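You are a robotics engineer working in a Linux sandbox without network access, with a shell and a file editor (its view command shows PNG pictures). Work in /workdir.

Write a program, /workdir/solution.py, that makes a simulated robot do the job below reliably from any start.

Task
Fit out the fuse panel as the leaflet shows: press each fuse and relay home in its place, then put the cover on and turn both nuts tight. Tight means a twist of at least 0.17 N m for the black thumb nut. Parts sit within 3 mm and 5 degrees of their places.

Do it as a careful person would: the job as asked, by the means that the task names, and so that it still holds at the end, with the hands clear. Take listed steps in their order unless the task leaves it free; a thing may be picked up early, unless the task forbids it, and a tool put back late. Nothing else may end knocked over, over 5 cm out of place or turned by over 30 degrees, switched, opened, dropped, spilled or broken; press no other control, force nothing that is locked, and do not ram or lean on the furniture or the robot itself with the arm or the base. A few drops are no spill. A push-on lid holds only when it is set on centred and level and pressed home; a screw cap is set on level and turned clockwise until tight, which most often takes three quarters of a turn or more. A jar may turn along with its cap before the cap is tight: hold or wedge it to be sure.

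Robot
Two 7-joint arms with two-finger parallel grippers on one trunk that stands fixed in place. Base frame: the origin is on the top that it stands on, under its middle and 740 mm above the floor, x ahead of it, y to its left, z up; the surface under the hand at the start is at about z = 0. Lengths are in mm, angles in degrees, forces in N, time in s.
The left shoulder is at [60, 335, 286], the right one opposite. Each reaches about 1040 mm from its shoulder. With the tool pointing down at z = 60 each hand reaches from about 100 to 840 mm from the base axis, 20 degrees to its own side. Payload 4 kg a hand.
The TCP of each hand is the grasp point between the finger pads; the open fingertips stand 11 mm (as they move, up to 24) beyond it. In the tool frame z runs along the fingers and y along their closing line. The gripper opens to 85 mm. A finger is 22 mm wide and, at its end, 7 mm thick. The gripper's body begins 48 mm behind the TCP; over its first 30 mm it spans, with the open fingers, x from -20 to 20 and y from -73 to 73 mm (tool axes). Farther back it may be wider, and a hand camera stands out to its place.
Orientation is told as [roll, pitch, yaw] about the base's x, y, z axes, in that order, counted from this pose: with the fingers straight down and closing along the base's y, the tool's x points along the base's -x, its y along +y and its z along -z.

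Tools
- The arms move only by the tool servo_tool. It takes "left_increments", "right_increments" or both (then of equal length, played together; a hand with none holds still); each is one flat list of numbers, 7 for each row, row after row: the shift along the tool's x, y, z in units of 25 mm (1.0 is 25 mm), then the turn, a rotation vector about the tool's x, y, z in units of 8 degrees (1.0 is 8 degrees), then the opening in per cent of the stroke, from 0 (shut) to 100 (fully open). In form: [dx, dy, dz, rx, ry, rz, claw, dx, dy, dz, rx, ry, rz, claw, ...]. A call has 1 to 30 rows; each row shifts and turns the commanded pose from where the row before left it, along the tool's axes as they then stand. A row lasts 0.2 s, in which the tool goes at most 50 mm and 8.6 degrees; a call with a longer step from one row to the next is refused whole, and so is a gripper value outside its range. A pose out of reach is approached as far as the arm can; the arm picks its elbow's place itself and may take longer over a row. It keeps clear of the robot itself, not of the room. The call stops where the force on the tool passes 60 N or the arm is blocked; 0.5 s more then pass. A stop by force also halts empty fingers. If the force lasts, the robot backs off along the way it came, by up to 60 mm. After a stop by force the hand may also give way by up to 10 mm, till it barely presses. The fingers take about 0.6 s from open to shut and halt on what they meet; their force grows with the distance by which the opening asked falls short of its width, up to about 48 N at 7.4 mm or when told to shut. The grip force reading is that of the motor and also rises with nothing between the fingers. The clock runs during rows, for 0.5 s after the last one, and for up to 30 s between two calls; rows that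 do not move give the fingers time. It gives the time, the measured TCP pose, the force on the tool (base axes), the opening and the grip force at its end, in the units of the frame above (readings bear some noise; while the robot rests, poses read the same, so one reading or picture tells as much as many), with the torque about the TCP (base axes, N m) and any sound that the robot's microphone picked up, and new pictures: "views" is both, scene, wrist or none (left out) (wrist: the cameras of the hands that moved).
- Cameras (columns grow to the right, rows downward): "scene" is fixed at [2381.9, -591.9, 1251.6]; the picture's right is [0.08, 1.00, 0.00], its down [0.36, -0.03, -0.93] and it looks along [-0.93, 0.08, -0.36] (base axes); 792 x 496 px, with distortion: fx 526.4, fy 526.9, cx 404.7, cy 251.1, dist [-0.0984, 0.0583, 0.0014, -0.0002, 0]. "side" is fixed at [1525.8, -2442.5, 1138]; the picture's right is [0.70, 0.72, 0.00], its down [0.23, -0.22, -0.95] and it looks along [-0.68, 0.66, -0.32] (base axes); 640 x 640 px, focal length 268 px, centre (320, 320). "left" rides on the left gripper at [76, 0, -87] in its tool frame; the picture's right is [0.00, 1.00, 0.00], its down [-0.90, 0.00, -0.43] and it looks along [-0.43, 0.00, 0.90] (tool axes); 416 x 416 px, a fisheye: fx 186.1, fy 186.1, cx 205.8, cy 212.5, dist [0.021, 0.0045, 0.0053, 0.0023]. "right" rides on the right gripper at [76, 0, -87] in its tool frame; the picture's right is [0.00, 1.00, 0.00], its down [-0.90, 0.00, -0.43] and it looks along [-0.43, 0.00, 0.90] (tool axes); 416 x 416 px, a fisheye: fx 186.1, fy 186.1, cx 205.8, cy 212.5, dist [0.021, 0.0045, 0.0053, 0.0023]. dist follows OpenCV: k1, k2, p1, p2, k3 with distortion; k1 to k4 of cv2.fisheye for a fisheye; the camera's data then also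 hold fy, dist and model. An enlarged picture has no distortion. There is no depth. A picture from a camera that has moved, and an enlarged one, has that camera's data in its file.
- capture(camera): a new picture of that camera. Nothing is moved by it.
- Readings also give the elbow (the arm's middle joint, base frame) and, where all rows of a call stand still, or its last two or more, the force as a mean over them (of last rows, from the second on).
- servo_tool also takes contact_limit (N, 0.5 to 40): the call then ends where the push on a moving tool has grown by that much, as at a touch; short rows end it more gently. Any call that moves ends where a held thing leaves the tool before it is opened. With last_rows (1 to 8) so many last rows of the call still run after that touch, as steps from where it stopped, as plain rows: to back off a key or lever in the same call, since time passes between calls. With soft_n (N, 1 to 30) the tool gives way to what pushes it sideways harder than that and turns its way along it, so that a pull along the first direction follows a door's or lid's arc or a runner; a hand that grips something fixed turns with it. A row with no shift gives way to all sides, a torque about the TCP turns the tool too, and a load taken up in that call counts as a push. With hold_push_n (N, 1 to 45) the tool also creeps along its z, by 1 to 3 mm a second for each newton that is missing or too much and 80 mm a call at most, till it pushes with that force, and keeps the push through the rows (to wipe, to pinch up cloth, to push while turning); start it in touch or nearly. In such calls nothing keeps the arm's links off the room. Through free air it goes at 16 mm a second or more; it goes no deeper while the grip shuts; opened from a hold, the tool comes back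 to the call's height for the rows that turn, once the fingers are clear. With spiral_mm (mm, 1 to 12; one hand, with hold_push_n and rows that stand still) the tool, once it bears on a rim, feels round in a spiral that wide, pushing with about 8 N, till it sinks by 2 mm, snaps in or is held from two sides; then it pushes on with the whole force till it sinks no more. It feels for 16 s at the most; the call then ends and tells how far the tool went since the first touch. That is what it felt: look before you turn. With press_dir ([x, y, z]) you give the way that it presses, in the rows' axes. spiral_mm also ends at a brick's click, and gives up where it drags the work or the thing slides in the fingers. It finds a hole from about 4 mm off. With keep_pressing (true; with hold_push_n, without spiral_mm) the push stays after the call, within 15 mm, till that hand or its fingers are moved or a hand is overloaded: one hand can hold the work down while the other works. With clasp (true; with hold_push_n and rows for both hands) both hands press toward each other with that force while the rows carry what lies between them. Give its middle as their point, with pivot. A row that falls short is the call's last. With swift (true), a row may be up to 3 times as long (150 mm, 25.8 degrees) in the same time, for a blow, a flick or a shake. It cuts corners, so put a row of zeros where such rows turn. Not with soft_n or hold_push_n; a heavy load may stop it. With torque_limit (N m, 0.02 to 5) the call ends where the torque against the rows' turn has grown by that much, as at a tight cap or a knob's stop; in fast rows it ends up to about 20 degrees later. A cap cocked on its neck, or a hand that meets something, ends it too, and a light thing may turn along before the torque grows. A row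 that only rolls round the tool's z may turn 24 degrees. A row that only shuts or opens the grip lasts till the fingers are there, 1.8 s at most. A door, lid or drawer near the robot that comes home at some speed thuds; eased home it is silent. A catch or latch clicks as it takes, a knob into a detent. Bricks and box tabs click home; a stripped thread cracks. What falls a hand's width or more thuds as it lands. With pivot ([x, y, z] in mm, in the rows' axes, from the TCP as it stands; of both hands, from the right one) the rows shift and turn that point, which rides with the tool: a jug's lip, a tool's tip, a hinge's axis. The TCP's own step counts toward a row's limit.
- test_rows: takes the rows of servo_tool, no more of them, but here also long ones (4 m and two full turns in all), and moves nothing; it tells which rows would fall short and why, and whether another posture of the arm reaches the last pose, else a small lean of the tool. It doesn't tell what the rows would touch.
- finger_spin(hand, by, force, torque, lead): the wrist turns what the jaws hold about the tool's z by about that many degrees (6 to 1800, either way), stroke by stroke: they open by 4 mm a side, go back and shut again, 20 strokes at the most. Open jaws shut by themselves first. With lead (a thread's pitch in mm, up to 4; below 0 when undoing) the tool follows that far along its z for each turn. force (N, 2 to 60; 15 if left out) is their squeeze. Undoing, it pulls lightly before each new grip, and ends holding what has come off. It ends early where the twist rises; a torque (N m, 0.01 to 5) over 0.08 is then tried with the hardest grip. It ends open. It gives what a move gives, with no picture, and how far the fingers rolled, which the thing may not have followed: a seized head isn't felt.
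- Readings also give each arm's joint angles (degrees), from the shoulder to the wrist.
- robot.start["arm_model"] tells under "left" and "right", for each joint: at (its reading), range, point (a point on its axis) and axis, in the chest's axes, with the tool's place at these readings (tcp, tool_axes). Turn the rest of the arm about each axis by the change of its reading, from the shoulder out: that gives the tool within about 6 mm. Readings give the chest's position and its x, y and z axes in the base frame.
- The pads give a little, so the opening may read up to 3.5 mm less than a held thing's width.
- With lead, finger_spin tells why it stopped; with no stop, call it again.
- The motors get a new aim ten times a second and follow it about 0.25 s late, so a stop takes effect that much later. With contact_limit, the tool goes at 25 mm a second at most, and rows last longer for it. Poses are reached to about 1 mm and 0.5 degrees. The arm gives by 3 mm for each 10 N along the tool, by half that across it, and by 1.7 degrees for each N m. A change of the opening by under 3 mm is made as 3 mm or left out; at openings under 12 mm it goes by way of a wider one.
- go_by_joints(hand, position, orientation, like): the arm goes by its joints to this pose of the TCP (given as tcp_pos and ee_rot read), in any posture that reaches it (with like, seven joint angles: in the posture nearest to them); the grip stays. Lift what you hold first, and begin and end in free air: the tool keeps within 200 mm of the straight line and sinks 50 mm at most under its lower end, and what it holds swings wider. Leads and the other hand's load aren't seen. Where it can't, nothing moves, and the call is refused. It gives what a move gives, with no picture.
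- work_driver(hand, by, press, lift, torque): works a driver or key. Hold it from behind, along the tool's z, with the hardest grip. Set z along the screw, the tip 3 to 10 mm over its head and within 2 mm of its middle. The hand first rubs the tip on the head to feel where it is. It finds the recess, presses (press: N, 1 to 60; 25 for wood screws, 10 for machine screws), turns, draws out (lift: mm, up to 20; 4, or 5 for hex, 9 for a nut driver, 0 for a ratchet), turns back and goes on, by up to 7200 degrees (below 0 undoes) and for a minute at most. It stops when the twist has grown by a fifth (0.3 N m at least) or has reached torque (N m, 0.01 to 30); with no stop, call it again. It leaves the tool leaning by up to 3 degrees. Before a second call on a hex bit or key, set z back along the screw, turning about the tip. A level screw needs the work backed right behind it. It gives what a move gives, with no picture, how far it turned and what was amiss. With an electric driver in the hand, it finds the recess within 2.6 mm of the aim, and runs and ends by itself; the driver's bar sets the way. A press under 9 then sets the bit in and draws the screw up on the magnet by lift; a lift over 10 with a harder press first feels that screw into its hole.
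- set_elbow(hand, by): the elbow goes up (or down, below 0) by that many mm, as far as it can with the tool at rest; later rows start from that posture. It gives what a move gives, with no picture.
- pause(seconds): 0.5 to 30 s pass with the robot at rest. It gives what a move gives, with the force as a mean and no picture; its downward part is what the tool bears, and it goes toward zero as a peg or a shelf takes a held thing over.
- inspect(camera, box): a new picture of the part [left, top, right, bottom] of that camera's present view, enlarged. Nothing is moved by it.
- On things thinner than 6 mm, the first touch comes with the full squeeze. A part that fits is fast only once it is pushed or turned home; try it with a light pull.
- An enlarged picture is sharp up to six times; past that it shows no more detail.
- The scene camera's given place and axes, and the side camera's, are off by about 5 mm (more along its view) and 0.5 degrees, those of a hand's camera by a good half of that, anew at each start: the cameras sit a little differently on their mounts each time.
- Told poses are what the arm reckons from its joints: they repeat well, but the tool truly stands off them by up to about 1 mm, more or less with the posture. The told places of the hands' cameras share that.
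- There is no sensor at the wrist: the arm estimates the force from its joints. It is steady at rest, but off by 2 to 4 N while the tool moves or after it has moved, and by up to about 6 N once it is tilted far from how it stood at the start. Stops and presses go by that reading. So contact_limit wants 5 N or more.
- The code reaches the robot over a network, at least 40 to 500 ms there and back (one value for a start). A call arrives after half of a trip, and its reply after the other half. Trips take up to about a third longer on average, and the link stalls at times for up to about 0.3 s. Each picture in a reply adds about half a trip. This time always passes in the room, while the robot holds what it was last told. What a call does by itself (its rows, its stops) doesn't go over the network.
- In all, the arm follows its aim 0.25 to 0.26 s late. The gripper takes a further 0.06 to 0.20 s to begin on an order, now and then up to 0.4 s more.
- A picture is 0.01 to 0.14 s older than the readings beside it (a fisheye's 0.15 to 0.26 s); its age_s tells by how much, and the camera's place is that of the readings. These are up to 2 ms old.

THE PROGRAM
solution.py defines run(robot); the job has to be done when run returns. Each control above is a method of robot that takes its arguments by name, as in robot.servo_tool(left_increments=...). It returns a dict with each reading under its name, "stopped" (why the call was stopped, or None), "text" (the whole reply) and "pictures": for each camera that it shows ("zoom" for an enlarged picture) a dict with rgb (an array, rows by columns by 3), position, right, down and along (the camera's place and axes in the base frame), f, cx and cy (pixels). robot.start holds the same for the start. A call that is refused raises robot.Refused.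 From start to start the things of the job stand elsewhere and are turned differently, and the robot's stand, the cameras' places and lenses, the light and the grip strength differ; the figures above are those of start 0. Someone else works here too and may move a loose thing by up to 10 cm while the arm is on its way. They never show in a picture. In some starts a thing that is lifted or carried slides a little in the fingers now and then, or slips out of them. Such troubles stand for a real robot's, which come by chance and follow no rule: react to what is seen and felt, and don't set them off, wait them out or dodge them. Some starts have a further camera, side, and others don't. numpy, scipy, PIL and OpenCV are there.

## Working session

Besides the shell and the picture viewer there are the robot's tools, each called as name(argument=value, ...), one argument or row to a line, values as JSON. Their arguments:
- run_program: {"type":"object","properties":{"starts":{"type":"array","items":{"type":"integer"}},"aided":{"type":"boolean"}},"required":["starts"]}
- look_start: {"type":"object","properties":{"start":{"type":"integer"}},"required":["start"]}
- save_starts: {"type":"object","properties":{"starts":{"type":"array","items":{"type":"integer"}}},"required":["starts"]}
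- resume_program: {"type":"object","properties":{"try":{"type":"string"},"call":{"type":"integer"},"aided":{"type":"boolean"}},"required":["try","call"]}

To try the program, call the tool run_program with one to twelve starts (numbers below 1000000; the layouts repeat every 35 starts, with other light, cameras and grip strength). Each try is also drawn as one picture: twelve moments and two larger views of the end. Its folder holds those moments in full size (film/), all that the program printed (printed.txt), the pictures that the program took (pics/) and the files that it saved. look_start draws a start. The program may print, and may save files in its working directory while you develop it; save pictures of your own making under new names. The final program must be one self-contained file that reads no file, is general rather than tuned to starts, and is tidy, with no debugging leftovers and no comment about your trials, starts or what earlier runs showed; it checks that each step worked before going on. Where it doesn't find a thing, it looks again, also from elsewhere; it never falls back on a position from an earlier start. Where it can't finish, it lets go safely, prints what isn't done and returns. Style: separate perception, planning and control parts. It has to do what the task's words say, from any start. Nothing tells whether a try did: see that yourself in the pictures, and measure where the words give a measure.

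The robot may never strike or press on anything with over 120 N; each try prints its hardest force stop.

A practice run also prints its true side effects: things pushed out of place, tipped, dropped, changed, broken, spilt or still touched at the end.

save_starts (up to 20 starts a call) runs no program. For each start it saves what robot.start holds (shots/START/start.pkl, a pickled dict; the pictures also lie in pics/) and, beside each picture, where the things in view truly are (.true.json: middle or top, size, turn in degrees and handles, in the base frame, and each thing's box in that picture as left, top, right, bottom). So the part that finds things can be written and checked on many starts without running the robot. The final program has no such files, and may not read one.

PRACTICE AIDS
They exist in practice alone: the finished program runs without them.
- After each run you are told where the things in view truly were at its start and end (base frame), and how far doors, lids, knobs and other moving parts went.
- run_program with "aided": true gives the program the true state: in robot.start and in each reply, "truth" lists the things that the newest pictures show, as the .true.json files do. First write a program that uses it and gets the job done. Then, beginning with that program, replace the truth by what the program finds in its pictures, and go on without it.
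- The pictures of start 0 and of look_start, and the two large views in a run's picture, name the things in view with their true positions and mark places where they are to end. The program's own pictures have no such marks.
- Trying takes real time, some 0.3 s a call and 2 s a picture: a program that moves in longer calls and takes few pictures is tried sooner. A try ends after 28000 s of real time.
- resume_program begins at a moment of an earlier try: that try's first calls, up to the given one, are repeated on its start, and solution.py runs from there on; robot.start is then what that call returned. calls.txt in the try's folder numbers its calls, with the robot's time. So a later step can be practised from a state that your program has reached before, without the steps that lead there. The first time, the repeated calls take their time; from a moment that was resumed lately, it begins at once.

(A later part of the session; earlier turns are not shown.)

run_program(
  starts=[1,4,10,17,18,20,21,23,25,29,31,32],
)

```text
start 1: the program ran to its end; ended at 3781 s after 1675 calls; force stops 0; side effects: none; picture: runs/031_start1/film.png
truly, at the start (base frame, mm): panel cover middle [941.0, -44.0, 34.0], turned 155.0 degrees; yellow blade fuse middle [414.0, -238.0, 4.0], turned 130.0 degrees; yellow blade fuse middle [224.0, -293.0, 4.0], turned 120.0 degrees; yellow blade fuse middle [519.0, 82.0, 4.0], turned -91.0 degrees; yellow blade fuse middle [480.0, 10.0, 4.0], turned 114.0 degrees; green blade fuse middle [600.0, -184.0, 7.0], turned -90.0 degrees; green blade fuse middle [314.0, -296.0, 4.0], turned 117.0 degrees; green blade fuse middle [342.0, 100.0, 4.0], turned 75.0 degrees; orange blade fuse middle [257.0, 76.0, 4.0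], turned -20.0 degrees; orange blade fuse middle [203.0, -55.0, 4.0], turned -9.0 degrees; red blade fuse middle [380.0, -335.0, 4.0], turned -119.0 degrees; blue blade fuse middle [100.0, -28.0, 4.0], turned 79.0 degrees; blue blade fuse middle [413.0, 4.0, 7.0], turned 90.0 degrees; brown relay middle [516.0, -237.0, 14.0], turned -26.0 degrees; white relay middle [150.0, -223.0, 14.0], turned -17.0 degrees; black relay middle [98.0, 57.0, 14.0], turned 9.0 degrees
truly, at the end (base frame, mm): panel cover middle [531.0, -88.0, 48.0], turned -180.0 degrees; yellow blade fuse middle [572.0, -90.0, 29.0], turned 180.0 degrees; yellow blade fuse middle [544.0, -136.0, 29.0], turned -180.0 degrees; yellow blade fuse middle [460.0, -90.0, 28.0], turned -180.0 degrees; yellow blade fuse middle [488.0, -136.0, 28.0], turned 0.0 degrees; green blade fuse middle [516.0, -90.0, 29.0], turned -180.0 degrees; green blade fuse middle [600.0, -90.0, 29.0], turned 180.0 degrees; green blade fuse middle [460.0, -136.0, 28.0], turned -180.0 degrees; orange blade fuse middle [600.0, -136.0, 28.0], turned 0.0 degrees; orange blade fuse middle [544.0, -90.0, 28.0], turned -180.0 degrees; red blade fuse middle [516.0, -136.0, 29.0], turned 180.0 degrees; blue blade fuse middle [572.0, -136.0, 28.0], turned -180.0 degrees; blue blade fuse middle [488.0, -90.0, 29.0], turned -180.0 degrees; brown relay middle [464.0, -38.0, 32.0], turned 0.0 degrees; white relay middle [507.0, -38.0, 32.0], turned 0.0 degrees; black relay middle [552.0, -38.0, 32.0], turned 0.0 degrees

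start 4: the program ran to its end; ended at 3359 s after 1448 calls; force stops 0; side effects: none; picture: runs/031_start4/film.png
truly, at the start (base frame, mm): panel cover middle [937.0, -24.0, 34.0], turned 14.0 degrees; yellow blade fuse middle [405.0, -148.0, 8.0], turned -175.0 degrees; yellow blade fuse middle [274.0, -54.0, 4.0], turned 2.0 degrees; yellow blade fuse middle [281.0, -226.0, 4.0], turned -47.0 degrees; yellow blade fuse middle [151.0, -278.0, 4.0], turned -155.0 degrees; green blade fuse middle [426.0, -59.0, 8.0], turned -93.0 degrees; green blade fuse middle [494.0, -208.0, 4.0], turned 121.0 degrees; green blade fuse middle [147.0, -220.0, 4.0], turned -100.0 degrees; orange blade fuse middle [406.0, 42.0, 4.0], turned 94.0 degrees; orange blade fuse middle [647.0, 73.0, 4.0], turned -69.0 degrees; red blade fuse middle [465.0, -299.0, 4.0], turned -156.0 degrees; blue blade fuse middle [513.0, 26.0, 4.0], turned -148.0 degrees; blue blade fuse middle [198.0, -220.0, 4.0], turned 81.0 degrees; brown relay middle [113.0, -90.0, 14.0], turned 26.0 degrees; white relay middle [229.0, 122.0, 14.0], turned 55.0 degrees; black relay middle [341.0, -283.0, 14.0], turned -116.0 degrees
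truly, at the end (base frame, mm): panel cover middle [530.0, -87.0, 48.0], turned -180.0 degrees; yellow blade fuse middle [460.0, -90.0, 29.0], turned 180.0 degrees; yellow blade fuse middle [488.0, -136.0, 28.0], turned -180.0 degrees; yellow blade fuse middle [544.0, -136.0, 29.0], turned -180.0 degrees; yellow blade fuse middle [572.0, -90.0, 29.0], turned -180.0 degrees; green blade fuse middle [460.0, -136.0, 28.0], turned -180.0 degrees; green blade fuse middle [600.0, -90.0, 29.0], turned 180.0 degrees; green blade fuse middle [516.0, -90.0, 28.0], turned 0.0 degrees; orange blade fuse middle [544.0, -90.0, 28.0], turned -180.0 degrees; orange blade fuse middle [600.0, -136.0, 29.0], turned -180.0 degrees; red blade fuse middle [516.0, -136.0, 29.0], turned 180.0 degrees; blue blade fuse middle [572.0, -136.0, 28.0], turned -180.0 degrees; blue blade fuse middle [488.0, -90.0, 28.0], turned -180.0 degrees; brown relay middle [464.0, -38.0, 32.0], turned 0.0 degrees; white relay middle [508.0, -38.0, 32.0], turned 0.0 degrees; black relay middle [552.0, -38.0, 32.0], turned 0.0 degrees

start 10: the program ran to its end; ended at 2096 s after 1358 calls; force stops 0; side effects: none; picture: runs/031_start10/film.png
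truly, at the start (base frame, mm): panel cover middle [860.0, -34.0, 34.0], turned 126.0 degrees; yellow blade fuse middle [438.0, 56.0, 4.0], turned -82.0 degrees; yellow blade fuse middle [262.0, -251.0, 4.0], turned 58.0 degrees; yellow blade fuse middle [508.0, -210.0, 4.0], turned -85.0 degrees; yellow blade fuse middle [510.0, 2.0, 7.0], turned 90.0 degrees; green blade fuse middle [340.0, 121.0, 4.0], turned 146.0 degrees; green blade fuse middle [443.0, -242.0, 4.0], turned 160.0 degrees; green blade fuse middle [423.0, -79.0, 20.0], turned 78.0 degrees; orange blade fuse middle [107.0, -120.0, 4.0], turned -29.0 degrees; orange blade fuse middle [555.0, 80.0, 4.0], turned 0.0 degrees; red blade fuse middle [333.0, -57.0, 4.0], turned -7.0 degrees; blue blade fuse middle [412.0, 116.0, 4.0], turned -63.0 degrees; blue blade fuse middle [385.0, -16.0, 7.0], turned 0.0 degrees; brown relay middle [104.0, -22.0, 14.0], turned 89.0 degrees; white relay middle [338.0, -318.0, 14.0], turned -100.0 degrees; black relay middle [416.0, -125.0, 18.0], turned 56.0 degrees
truly, at the end (base frame, mm): panel cover middle [860.0, -34.0, 34.0], turned 126.0 degrees; yellow blade fuse middle [460.0, -90.0, 28.0], turned 180.0 degrees; yellow blade fuse middle [544.0, -136.0, 29.0], turned 180.0 degrees; yellow blade fuse middle [488.0, -136.0, 29.0], turned 180.0 degrees; yellow blade fuse middle [572.0, -90.0, 28.0], turned -180.0 degrees; green blade fuse middle [600.0, -90.0, 28.0], turned 180.0 degrees; green blade fuse middle [460.0, -136.0, 29.0], turned 180.0 degrees; green blade fuse middle [516.0, -90.0, 28.0], turned -180.0 degrees; orange blade fuse middle [544.0, -90.0, 29.0], turned 0.0 degrees; orange blade fuse middle [600.0, -136.0, 29.0], turned 180.0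 degrees; red blade fuse middle [455.0, 372.0, 7.0], turned 93.0 degrees; blue blade fuse middle [412.0, 116.0, 4.0], turned -63.0 degrees; blue blade fuse middle [385.0, -16.0, 7.0], turned 0.0 degrees; brown relay middle [463.0, -38.0, 32.0], turned 0.0 degrees; white relay middle [507.0, -38.0, 32.0], turned 0.0 degrees; black relay middle [552.0, -38.0, 32.0], turned 0.0 degrees
              ^^^^^^^^^^^^^^^^^^^^^^^^^^^^^^^^^^^^
SystemExit: too many surveys

start 17: the program ran to its end; ended at 3495 s after 1685 calls; force stops 0; side effects: none; picture: runs/031_start17/film.png
truly, at the start (base frame, mm): panel cover middle [899.0, -96.0, 34.0], turned -141.0 degrees; yellow blade fuse middle [358.0, -231.0, 4.0], turned 175.0 degrees; yellow blade fuse middle [197.0, 87.0, 4.0], turned 34.0 degrees; yellow blade fuse middle [81.0, -60.0, 4.0], turned 62.0 degrees; yellow blade fuse middle [160.0, 169.0, 4.0], turned -68.0 degrees; green blade fuse middle [57.0, -120.0, 4.0], turned 124.0 degrees; green blade fuse middle [237.0, -6.0, 4.0], turned 145.0 degrees; green blade fuse middle [351.0, 64.0, 4.0], turned -168.0 degrees; orange blade fuse middle [278.0, -227.0, 4.0], turned 158.0 degrees; orange blade fuse middle [265.0, -166.0, 4.0], turned 135.0 degrees; red blade fuse middle [502.0, -207.0, 4.0], turned 118.0 degrees; blue blade fuse middle [409.0, -132.0, 7.0], turned -90.0 degrees; blue blade fuse middle [289.0, 77.0, 4.0], turned -118.0 degrees; brown relay middle [439.0, 57.0, 16.0], turned 90.0 degrees; white relay middle [384.0, 141.0, 14.0], turned -9.0 degrees; black relay middle [93.0, 98.0, 14.0], turned 105.0 degrees
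truly, at the end (base frame, mm): panel cover middle [481.0, -37.0, 48.0], turned 0.0 degrees; yellow blade fuse middle [438.0, -86.0, 29.0], turned 0.0 degrees; yellow blade fuse middle [494.0, -86.0, 29.0], turned 180.0 degrees; yellow blade fuse middle [522.0, -40.0, 28.0], turned 0.0 degrees; yellow blade fuse middle [410.0, -40.0, 28.0], turned -180.0 degrees; green blade fuse middle [466.0, -40.0, 29.0], turned -180.0 degrees; green blade fuse middle [410.0, -86.0, 29.0], turned 180.0 degrees; green blade fuse middle [550.0, -40.0, 28.0], turned -180.0 degrees; orange blade fuse middle [494.0, -40.0, 28.0], turned -180.0 degrees; orange blade fuse middle [550.0, -86.0, 28.0], turned -180.0 degrees; red blade fuse middle [466.0, -86.0, 28.0], turned 180.0 degrees; blue blade fuse middle [522.0, -86.0, 29.0], turned 180.0 degrees; blue blade fuse middle [438.0, -40.0, 28.0], turned -180.0 degrees; brown relay middle [414.0, 12.0, 32.0], turned 0.0 degrees; white relay middle [458.0, 12.0, 32.0], turned 0.0 degrees; black relay middle [502.0, 12.0, 32.0], turned 0.0 degrees

start 18: the program ran to its end; ended at 4189 s after 2173 calls; force stops 0; side effects: none; picture: runs/031_start18/film.png
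truly, at the start (base frame, mm): panel cover middle [947.0, 18.0, 34.0], turned -23.0 degrees; yellow blade fuse middle [189.0, 93.0, 4.0], turned 157.0 degrees; yellow blade fuse middle [464.0, 153.0, 4.0], turned 103.0 degrees; yellow blade fuse middle [193.0, 15.0, 4.0], turned -43.0 degrees; yellow blade fuse middle [435.0, -33.0, 7.0], turned 0.0 degrees; green blade fuse middle [372.0, -8.0, 4.0], turned -2.0 degrees; green blade fuse middle [322.0, -158.0, 4.0], turned 17.0 degrees; green blade fuse middle [349.0, 105.0, 4.0], turned -138.0 degrees; orange blade fuse middle [571.0, 55.0, 7.0], turned 90.0 degrees; orange blade fuse middle [530.0, -130.0, 7.0], turned -90.0 degrees; red blade fuse middle [546.0, 120.0, 4.0], turned -59.0 degrees; blue blade fuse middle [148.0, -160.0, 4.0], turned -137.0 degrees; blue blade fuse middle [186.0, -97.0, 4.0], turned 38.0 degrees; brown relay middle [447.0, -205.0, 14.0], turned -101.0 degrees; white relay middle [331.0, -243.0, 14.0], turned 167.0 degrees; black relay middle [497.0, 58.0, 16.0], turned 90.0 degrees
truly, at the end (base frame, mm): panel cover middle [581.0, -38.0, 48.0], turned 0.0 degrees; yellow blade fuse middle [594.0, -86.0, 28.0], turned 180.0 degrees; yellow blade fuse middle [622.0, -40.0, 29.0], turned -180.0 degrees; yellow blade fuse middle [538.0, -86.0, 29.0], turned 180.0 degrees; yellow blade fuse middle [510.0, -40.0, 29.0], turned 180.0 degrees; green blade fuse middle [566.0, -40.0, 29.0], turned -180.0 degrees; green blade fuse middle [510.0, -86.0, 29.0], turned 180.0 degrees; green blade fuse middle [650.0, -40.0, 29.0], turned -180.0 degrees; orange blade fuse middle [650.0, -86.0, 29.0], turned 0.0 degrees; orange blade fuse middle [594.0, -40.0, 29.0], turned 0.0 degrees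; red blade fuse middle [566.0, -86.0, 28.0], turned 180.0 degrees; blue blade fuse middle [538.0, -40.0, 29.0], turned -180.0 degrees; blue blade fuse middle [622.0, -86.0, 29.0], turned 0.0 degrees; brown relay middle [514.0, 12.0, 32.0], turned 0.0 degrees; white relay middle [558.0, 12.0, 32.0], turned -1.0 degrees; black relay middle [602.0, 12.0, 32.0], turned 0.0 degrees

start 20: the program ran to its end; ended at 3131 s after 1465 calls; force stops 0; side effects: none; picture: runs/031_start20/film.png
truly, at the start (base frame, mm): panel cover middle [971.0, -31.0, 34.0], turned 57.0 degrees; yellow blade fuse middle [437.0, 34.0, 7.0], turned 0.0 degrees; yellow blade fuse middle [151.0, -140.0, 4.0], turned -59.0 degrees; yellow blade fuse middle [204.0, 70.0, 4.0], turned -177.0 degrees; yellow blade fuse middle [280.0, 96.0, 4.0], turned -103.0 degrees; green blade fuse middle [380.0, -7.0, 4.0], turned 177.0 degrees; green blade fuse middle [618.0, -167.0, 4.0], turned -69.0 degrees; green blade fuse middle [243.0, -8.0, 6.0], turned 90.0 degrees; orange blade fuse middle [234.0, -232.0, 4.0], turned -68.0 degrees; orange blade fuse middle [566.0, 83.0, 4.0], turned 91.0 degrees; red blade fuse middle [367.0, -166.0, 4.0], turned 83.0 degrees; blue blade fuse middle [363.0, 125.0, 4.0], turned 127.0 degrees; blue blade fuse middle [498.0, -203.0, 4.0], turned 0.0 degrees; brown relay middle [674.0, 123.0, 14.0], turned -77.0 degrees; white relay middle [294.0, -212.0, 14.0], turned -135.0 degrees; black relay middle [120.0, -3.0, 14.0], turned 0.0 degrees
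truly, at the end (base frame, mm): panel cover middle [581.0, -38.0, 48.0], turned -180.0 degrees; yellow blade fuse middle [510.0, -40.0, 29.0], turned -180.0 degrees; yellow blade fuse middle [538.0, -86.0, 28.0], turned -180.0 degrees; yellow blade fuse middle [622.0, -40.0, 29.0], turned -180.0 degrees; yellow blade fuse middle [594.0, -86.0, 29.0], turned -180.0 degrees; green blade fuse middle [566.0, -40.0, 28.0], turned 0.0 degrees; green blade fuse middle [510.0, -86.0, 29.0], turned 180.0 degrees; green blade fuse middle [650.0, -40.0, 28.0], turned -180.0 degrees; orange blade fuse middle [650.0, -86.0, 29.0], turned -180.0 degrees; orange blade fuse middle [594.0, -40.0, 29.0], turned -180.0 degrees; red blade fuse middle [566.0, -86.0, 29.0], turned 180.0 degrees; blue blade fuse middle [538.0, -40.0, 29.0], turned -180.0 degrees; blue blade fuse middle [622.0, -86.0, 29.0], turned 180.0 degrees; brown relay middle [513.0, 12.0, 32.0], turned 0.0 degrees; white relay middle [557.0, 12.0, 32.0], turned 0.0 degrees; black relay middle [602.0, 12.0, 32.0], turned 0.0 degrees

start 21: the program ran to its end; ended at 4129 s after 2120 calls; force stops 0; side effects: none; picture: runs/031_start21/film.png
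truly, at the start (base frame, mm): panel cover middle [921.0, 152.0, 34.0], turned -78.0 degrees; yellow blade fuse middle [507.0, -164.0, 4.0], turned -89.0 degrees; yellow blade fuse middle [507.0, 115.0, 4.0], turned -151.0 degrees; yellow blade fuse middle [366.0, -269.0, 4.0], turned 29.0 degrees; yellow blade fuse middle [444.0, 73.0, 4.0], turned 139.0 degrees; green blade fuse middle [787.0, -136.0, 4.0], turned 92.0 degrees; green blade fuse middle [335.0, 104.0, 4.0], turned 177.0 degrees; green blade fuse middle [225.0, -246.0, 4.0], turned 99.0 degrees; orange blade fuse middle [176.0, -161.0, 4.0], turned 22.0 degrees; orange blade fuse middle [629.0, 52.0, 7.0], turned 90.0 degrees; red blade fuse middle [385.0, -6.0, 4.0], turned -89.0 degrees; blue blade fuse middle [603.0, 153.0, 4.0], turned 53.0 degrees; blue blade fuse middle [714.0, 22.0, 8.0], turned 0.0 degrees; brown relay middle [425.0, 150.0, 14.0], turned 54.0 degrees; white relay middle [524.0, -241.0, 14.0], turned -13.0 degrees; black relay middle [229.0, 147.0, 14.0], turned 151.0 degrees
truly, at the end (base frame, mm): panel cover middle [581.0, -38.0, 48.0], turned 0.0 degrees; yellow blade fuse middle [594.0, -86.0, 29.0], turned 180.0 degrees; yellow blade fuse middle [622.0, -40.0, 29.0], turned -180.0 degrees; yellow blade fuse middle [538.0, -86.0, 29.0], turned 180.0 degrees; yellow blade fuse middle [510.0, -40.0, 28.0], turned 180.0 degrees; green blade fuse middle [510.0, -86.0, 28.0], turned 180.0 degrees; green blade fuse middle [566.0, -40.0, 29.0], turned -180.0 degrees; green blade fuse middle [650.0, -40.0, 28.0], turned 180.0 degrees; orange blade fuse middle [594.0, -40.0, 28.0], turned -180.0 degrees; orange blade fuse middle [650.0, -86.0, 29.0], turned 180.0 degrees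; red blade fuse middle [566.0, -86.0, 28.0], turned 180.0 degrees; blue blade fuse middle [538.0, -40.0, 29.0], turned -180.0 degrees; blue blade fuse middle [622.0, -86.0, 28.0], turned 0.0 degrees; brown relay middle [514.0, 12.0, 32.0], turned -1.0 degrees; white relay middle [557.0, 12.0, 32.0], turned 0.0 degrees; black relay middle [602.0, 12.0, 32.0], turned 0.0 degrees

start 23: the program ran to its end; ended at 3155 s after 1413 calls; force stops 0; side effects: none; picture: runs/031_start23/film.png
truly, at the start (base frame, mm): panel cover middle [891.0, 93.0, 34.0], turned -95.0 degrees; yellow blade fuse middle [349.0, -4.0, 4.0], turned -10.0 degrees; yellow blade fuse middle [473.0, -44.0, 21.0], turned -58.0 degrees; yellow blade fuse middle [144.0, 7.0, 4.0], turned 137.0 degrees; yellow blade fuse middle [303.0, -250.0, 4.0], turned 3.0 degrees; green blade fuse middle [333.0, -308.0, 4.0], turned 155.0 degrees; green blade fuse middle [250.0, 134.0, 4.0], turned -65.0 degrees; green blade fuse middle [164.0, -69.0, 4.0], turned 1.0 degrees; orange blade fuse middle [444.0, -143.0, 4.0], turned 10.0 degrees; orange blade fuse middle [563.0, -230.0, 4.0], turned 58.0 degrees; red blade fuse middle [447.0, -3.0, 8.0], turned -180.0 degrees; blue blade fuse middle [494.0, 113.0, 4.0], turned 80.0 degrees; blue blade fuse middle [754.0, -166.0, 4.0], turned -62.0 degrees; brown relay middle [374.0, 103.0, 14.0], turned -89.0 degrees; white relay middle [259.0, 239.0, 14.0], turned 29.0 degrees; black relay middle [430.0, 147.0, 14.0], turned 87.0 degrees
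truly, at the end (base frame, mm): panel cover middle [581.0, -38.0, 48.0], turned 0.0 degrees; yellow blade fuse middle [510.0, -40.0, 28.0], turned -180.0 degrees; yellow blade fuse middle [594.0, -86.0, 29.0], turned 0.0 degrees; yellow blade fuse middle [622.0, -40.0, 28.0], turned -180.0 degrees; yellow blade fuse middle [538.0, -86.0, 28.0], turned 180.0 degrees; green blade fuse middle [650.0, -40.0, 29.0], turned -180.0 degrees; green blade fuse middle [510.0, -86.0, 29.0], turned 180.0 degrees; green blade fuse middle [566.0, -40.0, 29.0], turned 180.0 degrees; orange blade fuse middle [594.0, -40.0, 29.0], turned 180.0 degrees; orange blade fuse middle [650.0, -86.0, 29.0], turned -180.0 degrees; red blade fuse middle [566.0, -86.0, 29.0], turned -180.0 degrees; blue blade fuse middle [622.0, -86.0, 29.0], turned -180.0 degrees; blue blade fuse middle [538.0, -40.0, 29.0], turned 180.0 degrees; brown relay middle [514.0, 12.0, 32.0], turned 0.0 degrees; white relay middle [557.0, 12.0, 32.0], turned 0.0 degrees; black relay middle [602.0, 12.0, 32.0], turned 0.0 degrees

start 25: the program ran to its end; ended at 2063 s after 1001 calls; force stops 0; side effects: none; picture: runs/031_start25/film.png
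truly, at the start (base frame, mm): panel cover middle [872.0, -107.0, 34.0], turned -87.0 degrees; yellow blade fuse middle [77.0, -37.0, 4.0], turned -79.0 degrees; yellow blade fuse middle [500.0, -172.0, 4.0], turned -170.0 degrees; yellow blade fuse middle [99.0, -180.0, 4.0], turned 97.0 degrees; yellow blade fuse middle [452.0, 63.0, 4.0], turned -90.0 degrees; green blade fuse middle [373.0, 29.0, 8.0], turned 56.0 degrees; green blade fuse middle [80.0, 60.0, 4.0], turned 149.0 degrees; green blade fuse middle [342.0, 107.0, 4.0], turned -18.0 degrees; orange blade fuse middle [337.0, -254.0, 4.0], turned -137.0 degrees; orange blade fuse middle [321.0, -195.0, 4.0], turned -27.0 degrees; red blade fuse middle [249.0, 114.0, 4.0], turned 128.0 degrees; blue blade fuse middle [129.0, -23.0, 7.0], turned 180.0 degrees; blue blade fuse middle [399.0, -206.0, 4.0], turned 119.0 degrees; brown relay middle [180.0, 156.0, 14.0], turned 123.0 degrees; white relay middle [432.0, 118.0, 14.0], turned -21.0 degrees; black relay middle [531.0, 54.0, 17.0], turned 90.0 degrees
truly, at the end (base frame, mm): panel cover middle [872.0, -107.0, 34.0], turned -87.0 degrees; yellow blade fuse middle [522.0, -40.0, 29.0], turned -180.0 degrees; yellow blade fuse middle [494.0, -86.0, 29.0], turned -180.0 degrees; yellow blade fuse middle [438.0, -86.0, 28.0], turned 0.0 degrees; yellow blade fuse middle [410.0, -40.0, 29.0], turned -180.0 degrees; green blade fuse middle [373.0, 29.0, 8.0], turned 56.0 degrees; green blade fuse middle [247.0, -201.0, 4.0], turned 0.0 degrees; green blade fuse middle [466.0, -40.0, 29.0], turned -180.0 degrees; orange blade fuse middle [337.0, -254.0, 4.0], turned -137.0 degrees; orange blade fuse middle [321.0, -195.0, 4.0], turned -27.0 degrees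; red blade fuse middle [249.0, 114.0, 4.0], turned 128.0 degrees; blue blade fuse middle [129.0, -23.0, 7.0], turned 180.0 degrees; blue blade fuse middle [399.0, -206.0, 4.0], turned 119.0 degrees; brown relay middle [414.0, 12.0, 32.0], turned 0.0 degrees; white relay middle [458.0, 12.0, 32.0], turned 0.0 degrees; black relay middle [502.0, 12.0, 32.0], turned 0.0 degrees

start 29: the program ran to its end; ended at 2936 s after 1494 calls; force stops 0; side effects: none; picture: runs/031_start29/film.png
truly, at the start (base frame, mm): panel cover middle [920.0, 132.0, 34.0], turned 58.0 degrees; yellow blade fuse middle [490.0, -129.0, 4.0], turned -90.0 degrees; yellow blade fuse middle [242.0, 167.0, 4.0], turned 133.0 degrees; yellow blade fuse middle [377.0, 78.0, 4.0], turned -63.0 degrees; yellow blade fuse middle [291.0, 103.0, 4.0], turned -151.0 degrees; green blade fuse middle [593.0, -132.0, 7.0], turned -90.0 degrees; green blade fuse middle [438.0, -52.0, 7.0], turned 180.0 degrees; green blade fuse middle [264.0, -7.0, 4.0], turned 136.0 degrees; orange blade fuse middle [270.0, -201.0, 4.0], turned 139.0 degrees; orange blade fuse middle [540.0, 166.0, 4.0], turned -70.0 degrees; red blade fuse middle [182.0, -157.0, 4.0], turned 16.0 degrees; blue blade fuse middle [451.0, 92.0, 4.0], turned 57.0 degrees; blue blade fuse middle [587.0, -214.0, 4.0], turned -117.0 degrees; brown relay middle [527.0, -244.0, 14.0], turned -137.0 degrees; white relay middle [444.0, -262.0, 14.0], turned -170.0 degrees; black relay middle [376.0, -210.0, 14.0], turned -158.0 degrees
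truly, at the end (base frame, mm): panel cover middle [581.0, -38.0, 48.0], turned 180.0 degrees; yellow blade fuse middle [622.0, -40.0, 29.0], turned 180.0 degrees; yellow blade fuse middle [594.0, -86.0, 28.0], turned 180.0 degrees; yellow blade fuse middle [538.0, -86.0, 29.0], turned -180.0 degrees; yellow blade fuse middle [510.0, -40.0, 29.0], turned -180.0 degrees; green blade fuse middle [650.0, -40.0, 28.0], turned 180.0 degrees; green blade fuse middle [566.0, -40.0, 28.0], turned 180.0 degrees; green blade fuse middle [510.0, -86.0, 29.0], turned -180.0 degrees; orange blade fuse middle [650.0, -86.0, 28.0], turned -180.0 degrees; orange blade fuse middle [594.0, -40.0, 29.0], turned -180.0 degrees; red blade fuse middle [566.0, -86.0, 29.0], turned -180.0 degrees; blue blade fuse middle [538.0, -40.0, 29.0], turned -180.0 degrees; blue blade fuse middle [622.0, -86.0, 28.0], turned 180.0 degrees; brown relay middle [514.0, 12.0, 32.0], turned 0.0 degrees; white relay middle [558.0, 12.0, 32.0], turned 0.0 degrees; black relay middle [602.0, 12.0, 32.0], turned 0.0 degrees

start 31: the program ran to its end; ended at 3386 s after 1612 calls; force stops 0; side effects: none; picture: runs/031_start31/film.png
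truly, at the start (base frame, mm): panel cover middle [899.0, 38.0, 34.0], turned -163.0 degrees; yellow blade fuse middle [125.0, -117.0, 4.0], turned -55.0 degrees; yellow blade fuse middle [467.0, -12.0, 14.0], turned 98.0 degrees; yellow blade fuse middle [455.0, 18.0, 8.0], turned -122.0 degrees; yellow blade fuse middle [470.0, -71.0, 8.0], turned -156.0 degrees; green blade fuse middle [686.0, 136.0, 4.0], turned 87.0 degrees; green blade fuse middle [579.0, -128.0, 7.0], turned -90.0 degrees; green blade fuse middle [515.0, -179.0, 4.0], turned -122.0 degrees; orange blade fuse middle [158.0, -23.0, 4.0], turned -58.0 degrees; orange blade fuse middle [654.0, -174.0, 4.0], turned -91.0 degrees; red blade fuse middle [208.0, 127.0, 4.0], turned -21.0 degrees; blue blade fuse middle [570.0, 86.0, 4.0], turned -26.0 degrees; blue blade fuse middle [470.0, 165.0, 4.0], turned 82.0 degrees; brown relay middle [370.0, -185.0, 14.0], turned -83.0 degrees; white relay middle [296.0, -174.0, 14.0], turned 178.0 degrees; black relay middle [466.0, 85.0, 14.0], turned 180.0 degrees
truly, at the end (base frame, mm): panel cover middle [581.0, -38.0, 48.0], turned 0.0 degrees; yellow blade fuse middle [594.0, -86.0, 29.0], turned -180.0 degrees; yellow blade fuse middle [510.0, -40.0, 28.0], turned 0.0 degrees; yellow blade fuse middle [622.0, -40.0, 28.0], turned -180.0 degrees; yellow blade fuse middle [538.0, -86.0, 29.0], turned 180.0 degrees; green blade fuse middle [650.0, -40.0, 29.0], turned -180.0 degrees; green blade fuse middle [510.0, -86.0, 29.0], turned 180.0 degrees; green blade fuse middle [566.0, -40.0, 29.0], turned 180.0 degrees; orange blade fuse middle [594.0, -40.0, 28.0], turned -180.0 degrees; orange blade fuse middle [650.0, -86.0, 29.0], turned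 -180.0 degrees; red blade fuse middle [566.0, -86.0, 28.0], turned 180.0 degrees; blue blade fuse middle [538.0, -40.0, 29.0], turned -180.0 degrees; blue blade fuse middle [622.0, -86.0, 28.0], turned -180.0 degrees; brown relay middle [514.0, 12.0, 32.0], turned -1.0 degrees; white relay middle [558.0, 12.0, 32.0], turned 0.0 degrees; black relay middle [602.0, 12.0, 32.0], turned 0.0 degrees

start 32: the program ran to its end; ended at 3253 s after 1486 calls; force stops 0; side effects: none; picture: runs/031_start32/film.png
truly, at the start (base frame, mm): panel cover middle [912.0, 20.0, 34.0], turned 150.0 degrees; yellow blade fuse middle [482.0, -278.0, 4.0], turned -78.0 degrees; yellow blade fuse middle [151.0, -75.0, 4.0], turned 162.0 degrees; yellow blade fuse middle [371.0, 2.0, 12.0], turned 99.0 degrees; yellow blade fuse middle [428.0, -152.0, 4.0], turned -83.0 degrees; green blade fuse middle [427.0, -241.0, 4.0], turned -32.0 degrees; green blade fuse middle [559.0, -185.0, 4.0], turned -34.0 degrees; green blade fuse middle [551.0, 156.0, 4.0], turned -37.0 degrees; orange blade fuse middle [329.0, 100.0, 4.0], turned 148.0 degrees; orange blade fuse middle [570.0, 87.0, 4.0], turned -155.0 degrees; red blade fuse middle [446.0, -55.0, 8.0], turned -180.0 degrees; blue blade fuse middle [404.0, 102.0, 4.0], turned 1.0 degrees; blue blade fuse middle [581.0, -268.0, 4.0], turned -150.0 degrees; brown relay middle [221.0, 123.0, 14.0], turned -55.0 degrees; white relay middle [391.0, 215.0, 14.0], turned -154.0 degrees; black relay middle [433.0, 36.0, 18.0], turned -78.0 degrees
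truly, at the end (base frame, mm): panel cover middle [581.0, -37.0, 48.0], turned 180.0 degrees; yellow blade fuse middle [538.0, -86.0, 29.0], turned 180.0 degrees; yellow blade fuse middle [622.0, -40.0, 29.0], turned -180.0 degrees; yellow blade fuse middle [594.0, -86.0, 29.0], turned 0.0 degrees; yellow blade fuse middle [510.0, -40.0, 28.0], turned -180.0 degrees; green blade fuse middle [650.0, -40.0, 29.0], turned 180.0 degrees; green blade fuse middle [566.0, -40.0, 29.0], turned -180.0 degrees; green blade fuse middle [510.0, -86.0, 28.0], turned -180.0 degrees; orange blade fuse middle [594.0, -40.0, 28.0], turned -180.0 degrees; orange blade fuse middle [650.0, -86.0, 28.0], turned -180.0 degrees; red blade fuse middle [566.0, -86.0, 29.0], turned -180.0 degrees; blue blade fuse middle [538.0, -40.0, 29.0], turned -180.0 degrees; blue blade fuse middle [622.0, -86.0, 29.0], turned 180.0 degrees; brown relay middle [514.0, 12.0, 32.0], turned 0.0 degrees; white relay middle [558.0, 12.0, 32.0], turned 0.0 degrees; black relay middle [602.0, 12.0, 32.0], turned 0.0 degrees
```

```bash
cd /workdir; python dev/s.py 031 '*' 600
```

```text
031_start1 [3781s c1670] S....Srrp.@..
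   [1094s c535|yellow fuse] the yellow fuse slipped from the left hand.lldr@p.lSllr.d...d...r.g.lgd..@
   [3781s c1670|thumb nut] The panel is fitted out, covered and screwed tight.
031_start4 [3359s c1445] S....p...d....Sgd......lddrrr..
   [3359s c1445|thumb nut] The panel is fitted out, covered and screwed tight.
031_start10 [2093s c1357] S...l.Srp..d...p.....dllS<1722s c1015 thud>lllSlllS
   [1967s c1261|red fuse] no red fuse is to be seen.lllS
031_start17 [3495s c1680] S...
   [426s c226|black relay] the black relay slipped from the right hand.lSSS
   [758s c442|black relay] no black relay is to be seen.lS.p..g.rr...r.d....rr.d.ldd..
   [3495s c1680|thumb nut] The panel is fitted out, covered and screwed tight.
031_start18 [4189s c2165] S..@.rr.ggggg
   [702s c367|flasher relay] no good hold on the flasher relay.lgggrrp.d..l@.S.dr.r@..dld.r.@.r.<2402s c1295 thud>
   [2402s c1295|blue fuse] the blue fuse slipped from the left hand.l.l
   [2547s c1385|cover] the left arm fell short by 10 mm and 0 degrees.dl..d
   [3502s c1726|thumb nut] the right arm fell short by 38 mm and 2 degrees.l
   [3520s c1737|thumb nut] no free way for the right arm.!!!!.g
   [3546s c1753|thumb nut] the fingers cannot get at the thumb nut.lg!llllSg!l
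   [3816s c1926|thumb nut] the left jaws shut to 0.0 mm on the thumb nut.llllSlllSl
   [4165s c2161|thu
031_start20 [3131s c1461] S...r.rrp.....d.d..
   [1432s c744|orange fuse] the left jaws shut to 0.0 mm on the orange fuse.l.llS.r...l
   [2150s c1148|cover] the left arm fell short by 38 mm and 2 degrees.dl..@
   [3131s c1461|thumb nut] The panel is fitted out, covered and screwed tight.
031_start21 [4129s c2109] S....rrp.p.....
   [1033s c602|green fuse] the right jaws shut to 0.0 mm on the green fuse.lp.!lg!l!lgg!lg!lggg!.l.d.@p..p.g!lg!lgg!lgrrrrr
   [2775s c1527|green fuse] the left arm fell short by 9 mm and 2 degrees.dllllS.l
   [3036s c1725|cover] the cover slipped from the left hand.ld.rrrr
   [3210s c1825|thumb nut] the left arm fell short by 11 mm and 2 degrees.dl.
   [4129s c2109|thumb nut] The panel is fitted out, covered and screwed tight.
031_start23 [3155s c1405] S.rrp..
   [479s c241|black relay] the black relay is no longer where it was.llrr.rrp.d.r.p.....r.d....ld..d
   [3155s c1405|thumb nut] The panel is fitted out, covered and screwed tight.
031_start25 [2063s c999] S...SSS
   [736s c405|black relay] no black relay is to be seen.l.p..g....drr
   [1661s c821|green fuse] no free way for the left arm.l!l!l!l!l!.l!l!l!l!l!l!.l!l!l!l!l!l!.l!l!l!l!l!l!.l!l!l!l!l!l!.l!l!l!l!l!l!.l!l!l!l!l!l!.l!l!l!l!l!l!.l!l!l!l!l!l!.l!l!l!l!l!l!.l!l!l!l!l!l!.l!l!l!l!l!l!.l!l!l!l!l!l!.l!l!l!l!l!l!l!l!l!l!l!l!
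   [2063s c999|blue fuse] Not done: 2 x green fuse, 2 x orange fuse, 1 x red fuse, 2 x blue fuse, 1 x cover, 2 x thumb nut
031_start29 [2936s c1492] S..p..p....p.d.d.rr..
   [1466s c840|orange fuse] the orange fuse slipped from the left hand.l....lSd..d
   [2936s c1492|thumb nut] The panel is fitted out, covered and screwed tight.
031_start31 [3386s c1607] S...rrr.p.dld..gl.lllSp...d.r.dr....l
   [2313s c1238|cover] the left arm fell short by 7 mm and 0 degrees.dl..d
   [2919s c1460|thumb nut] the thumb nut slipped from the right hand.l
   [3386s c1607|thumb nut] The panel is fitted out, covered and screwed tight.
031_start32 [3253s c1473] S.lp
   [345s c189|brown relay] the brown relay jammed in its seat.dl.rrr.rr.rrp.p.lr.....drr.r..d...ldrr.@.
   [3253s c1473|thumb nut] The panel is fitted out, covered and screwed tight.
```

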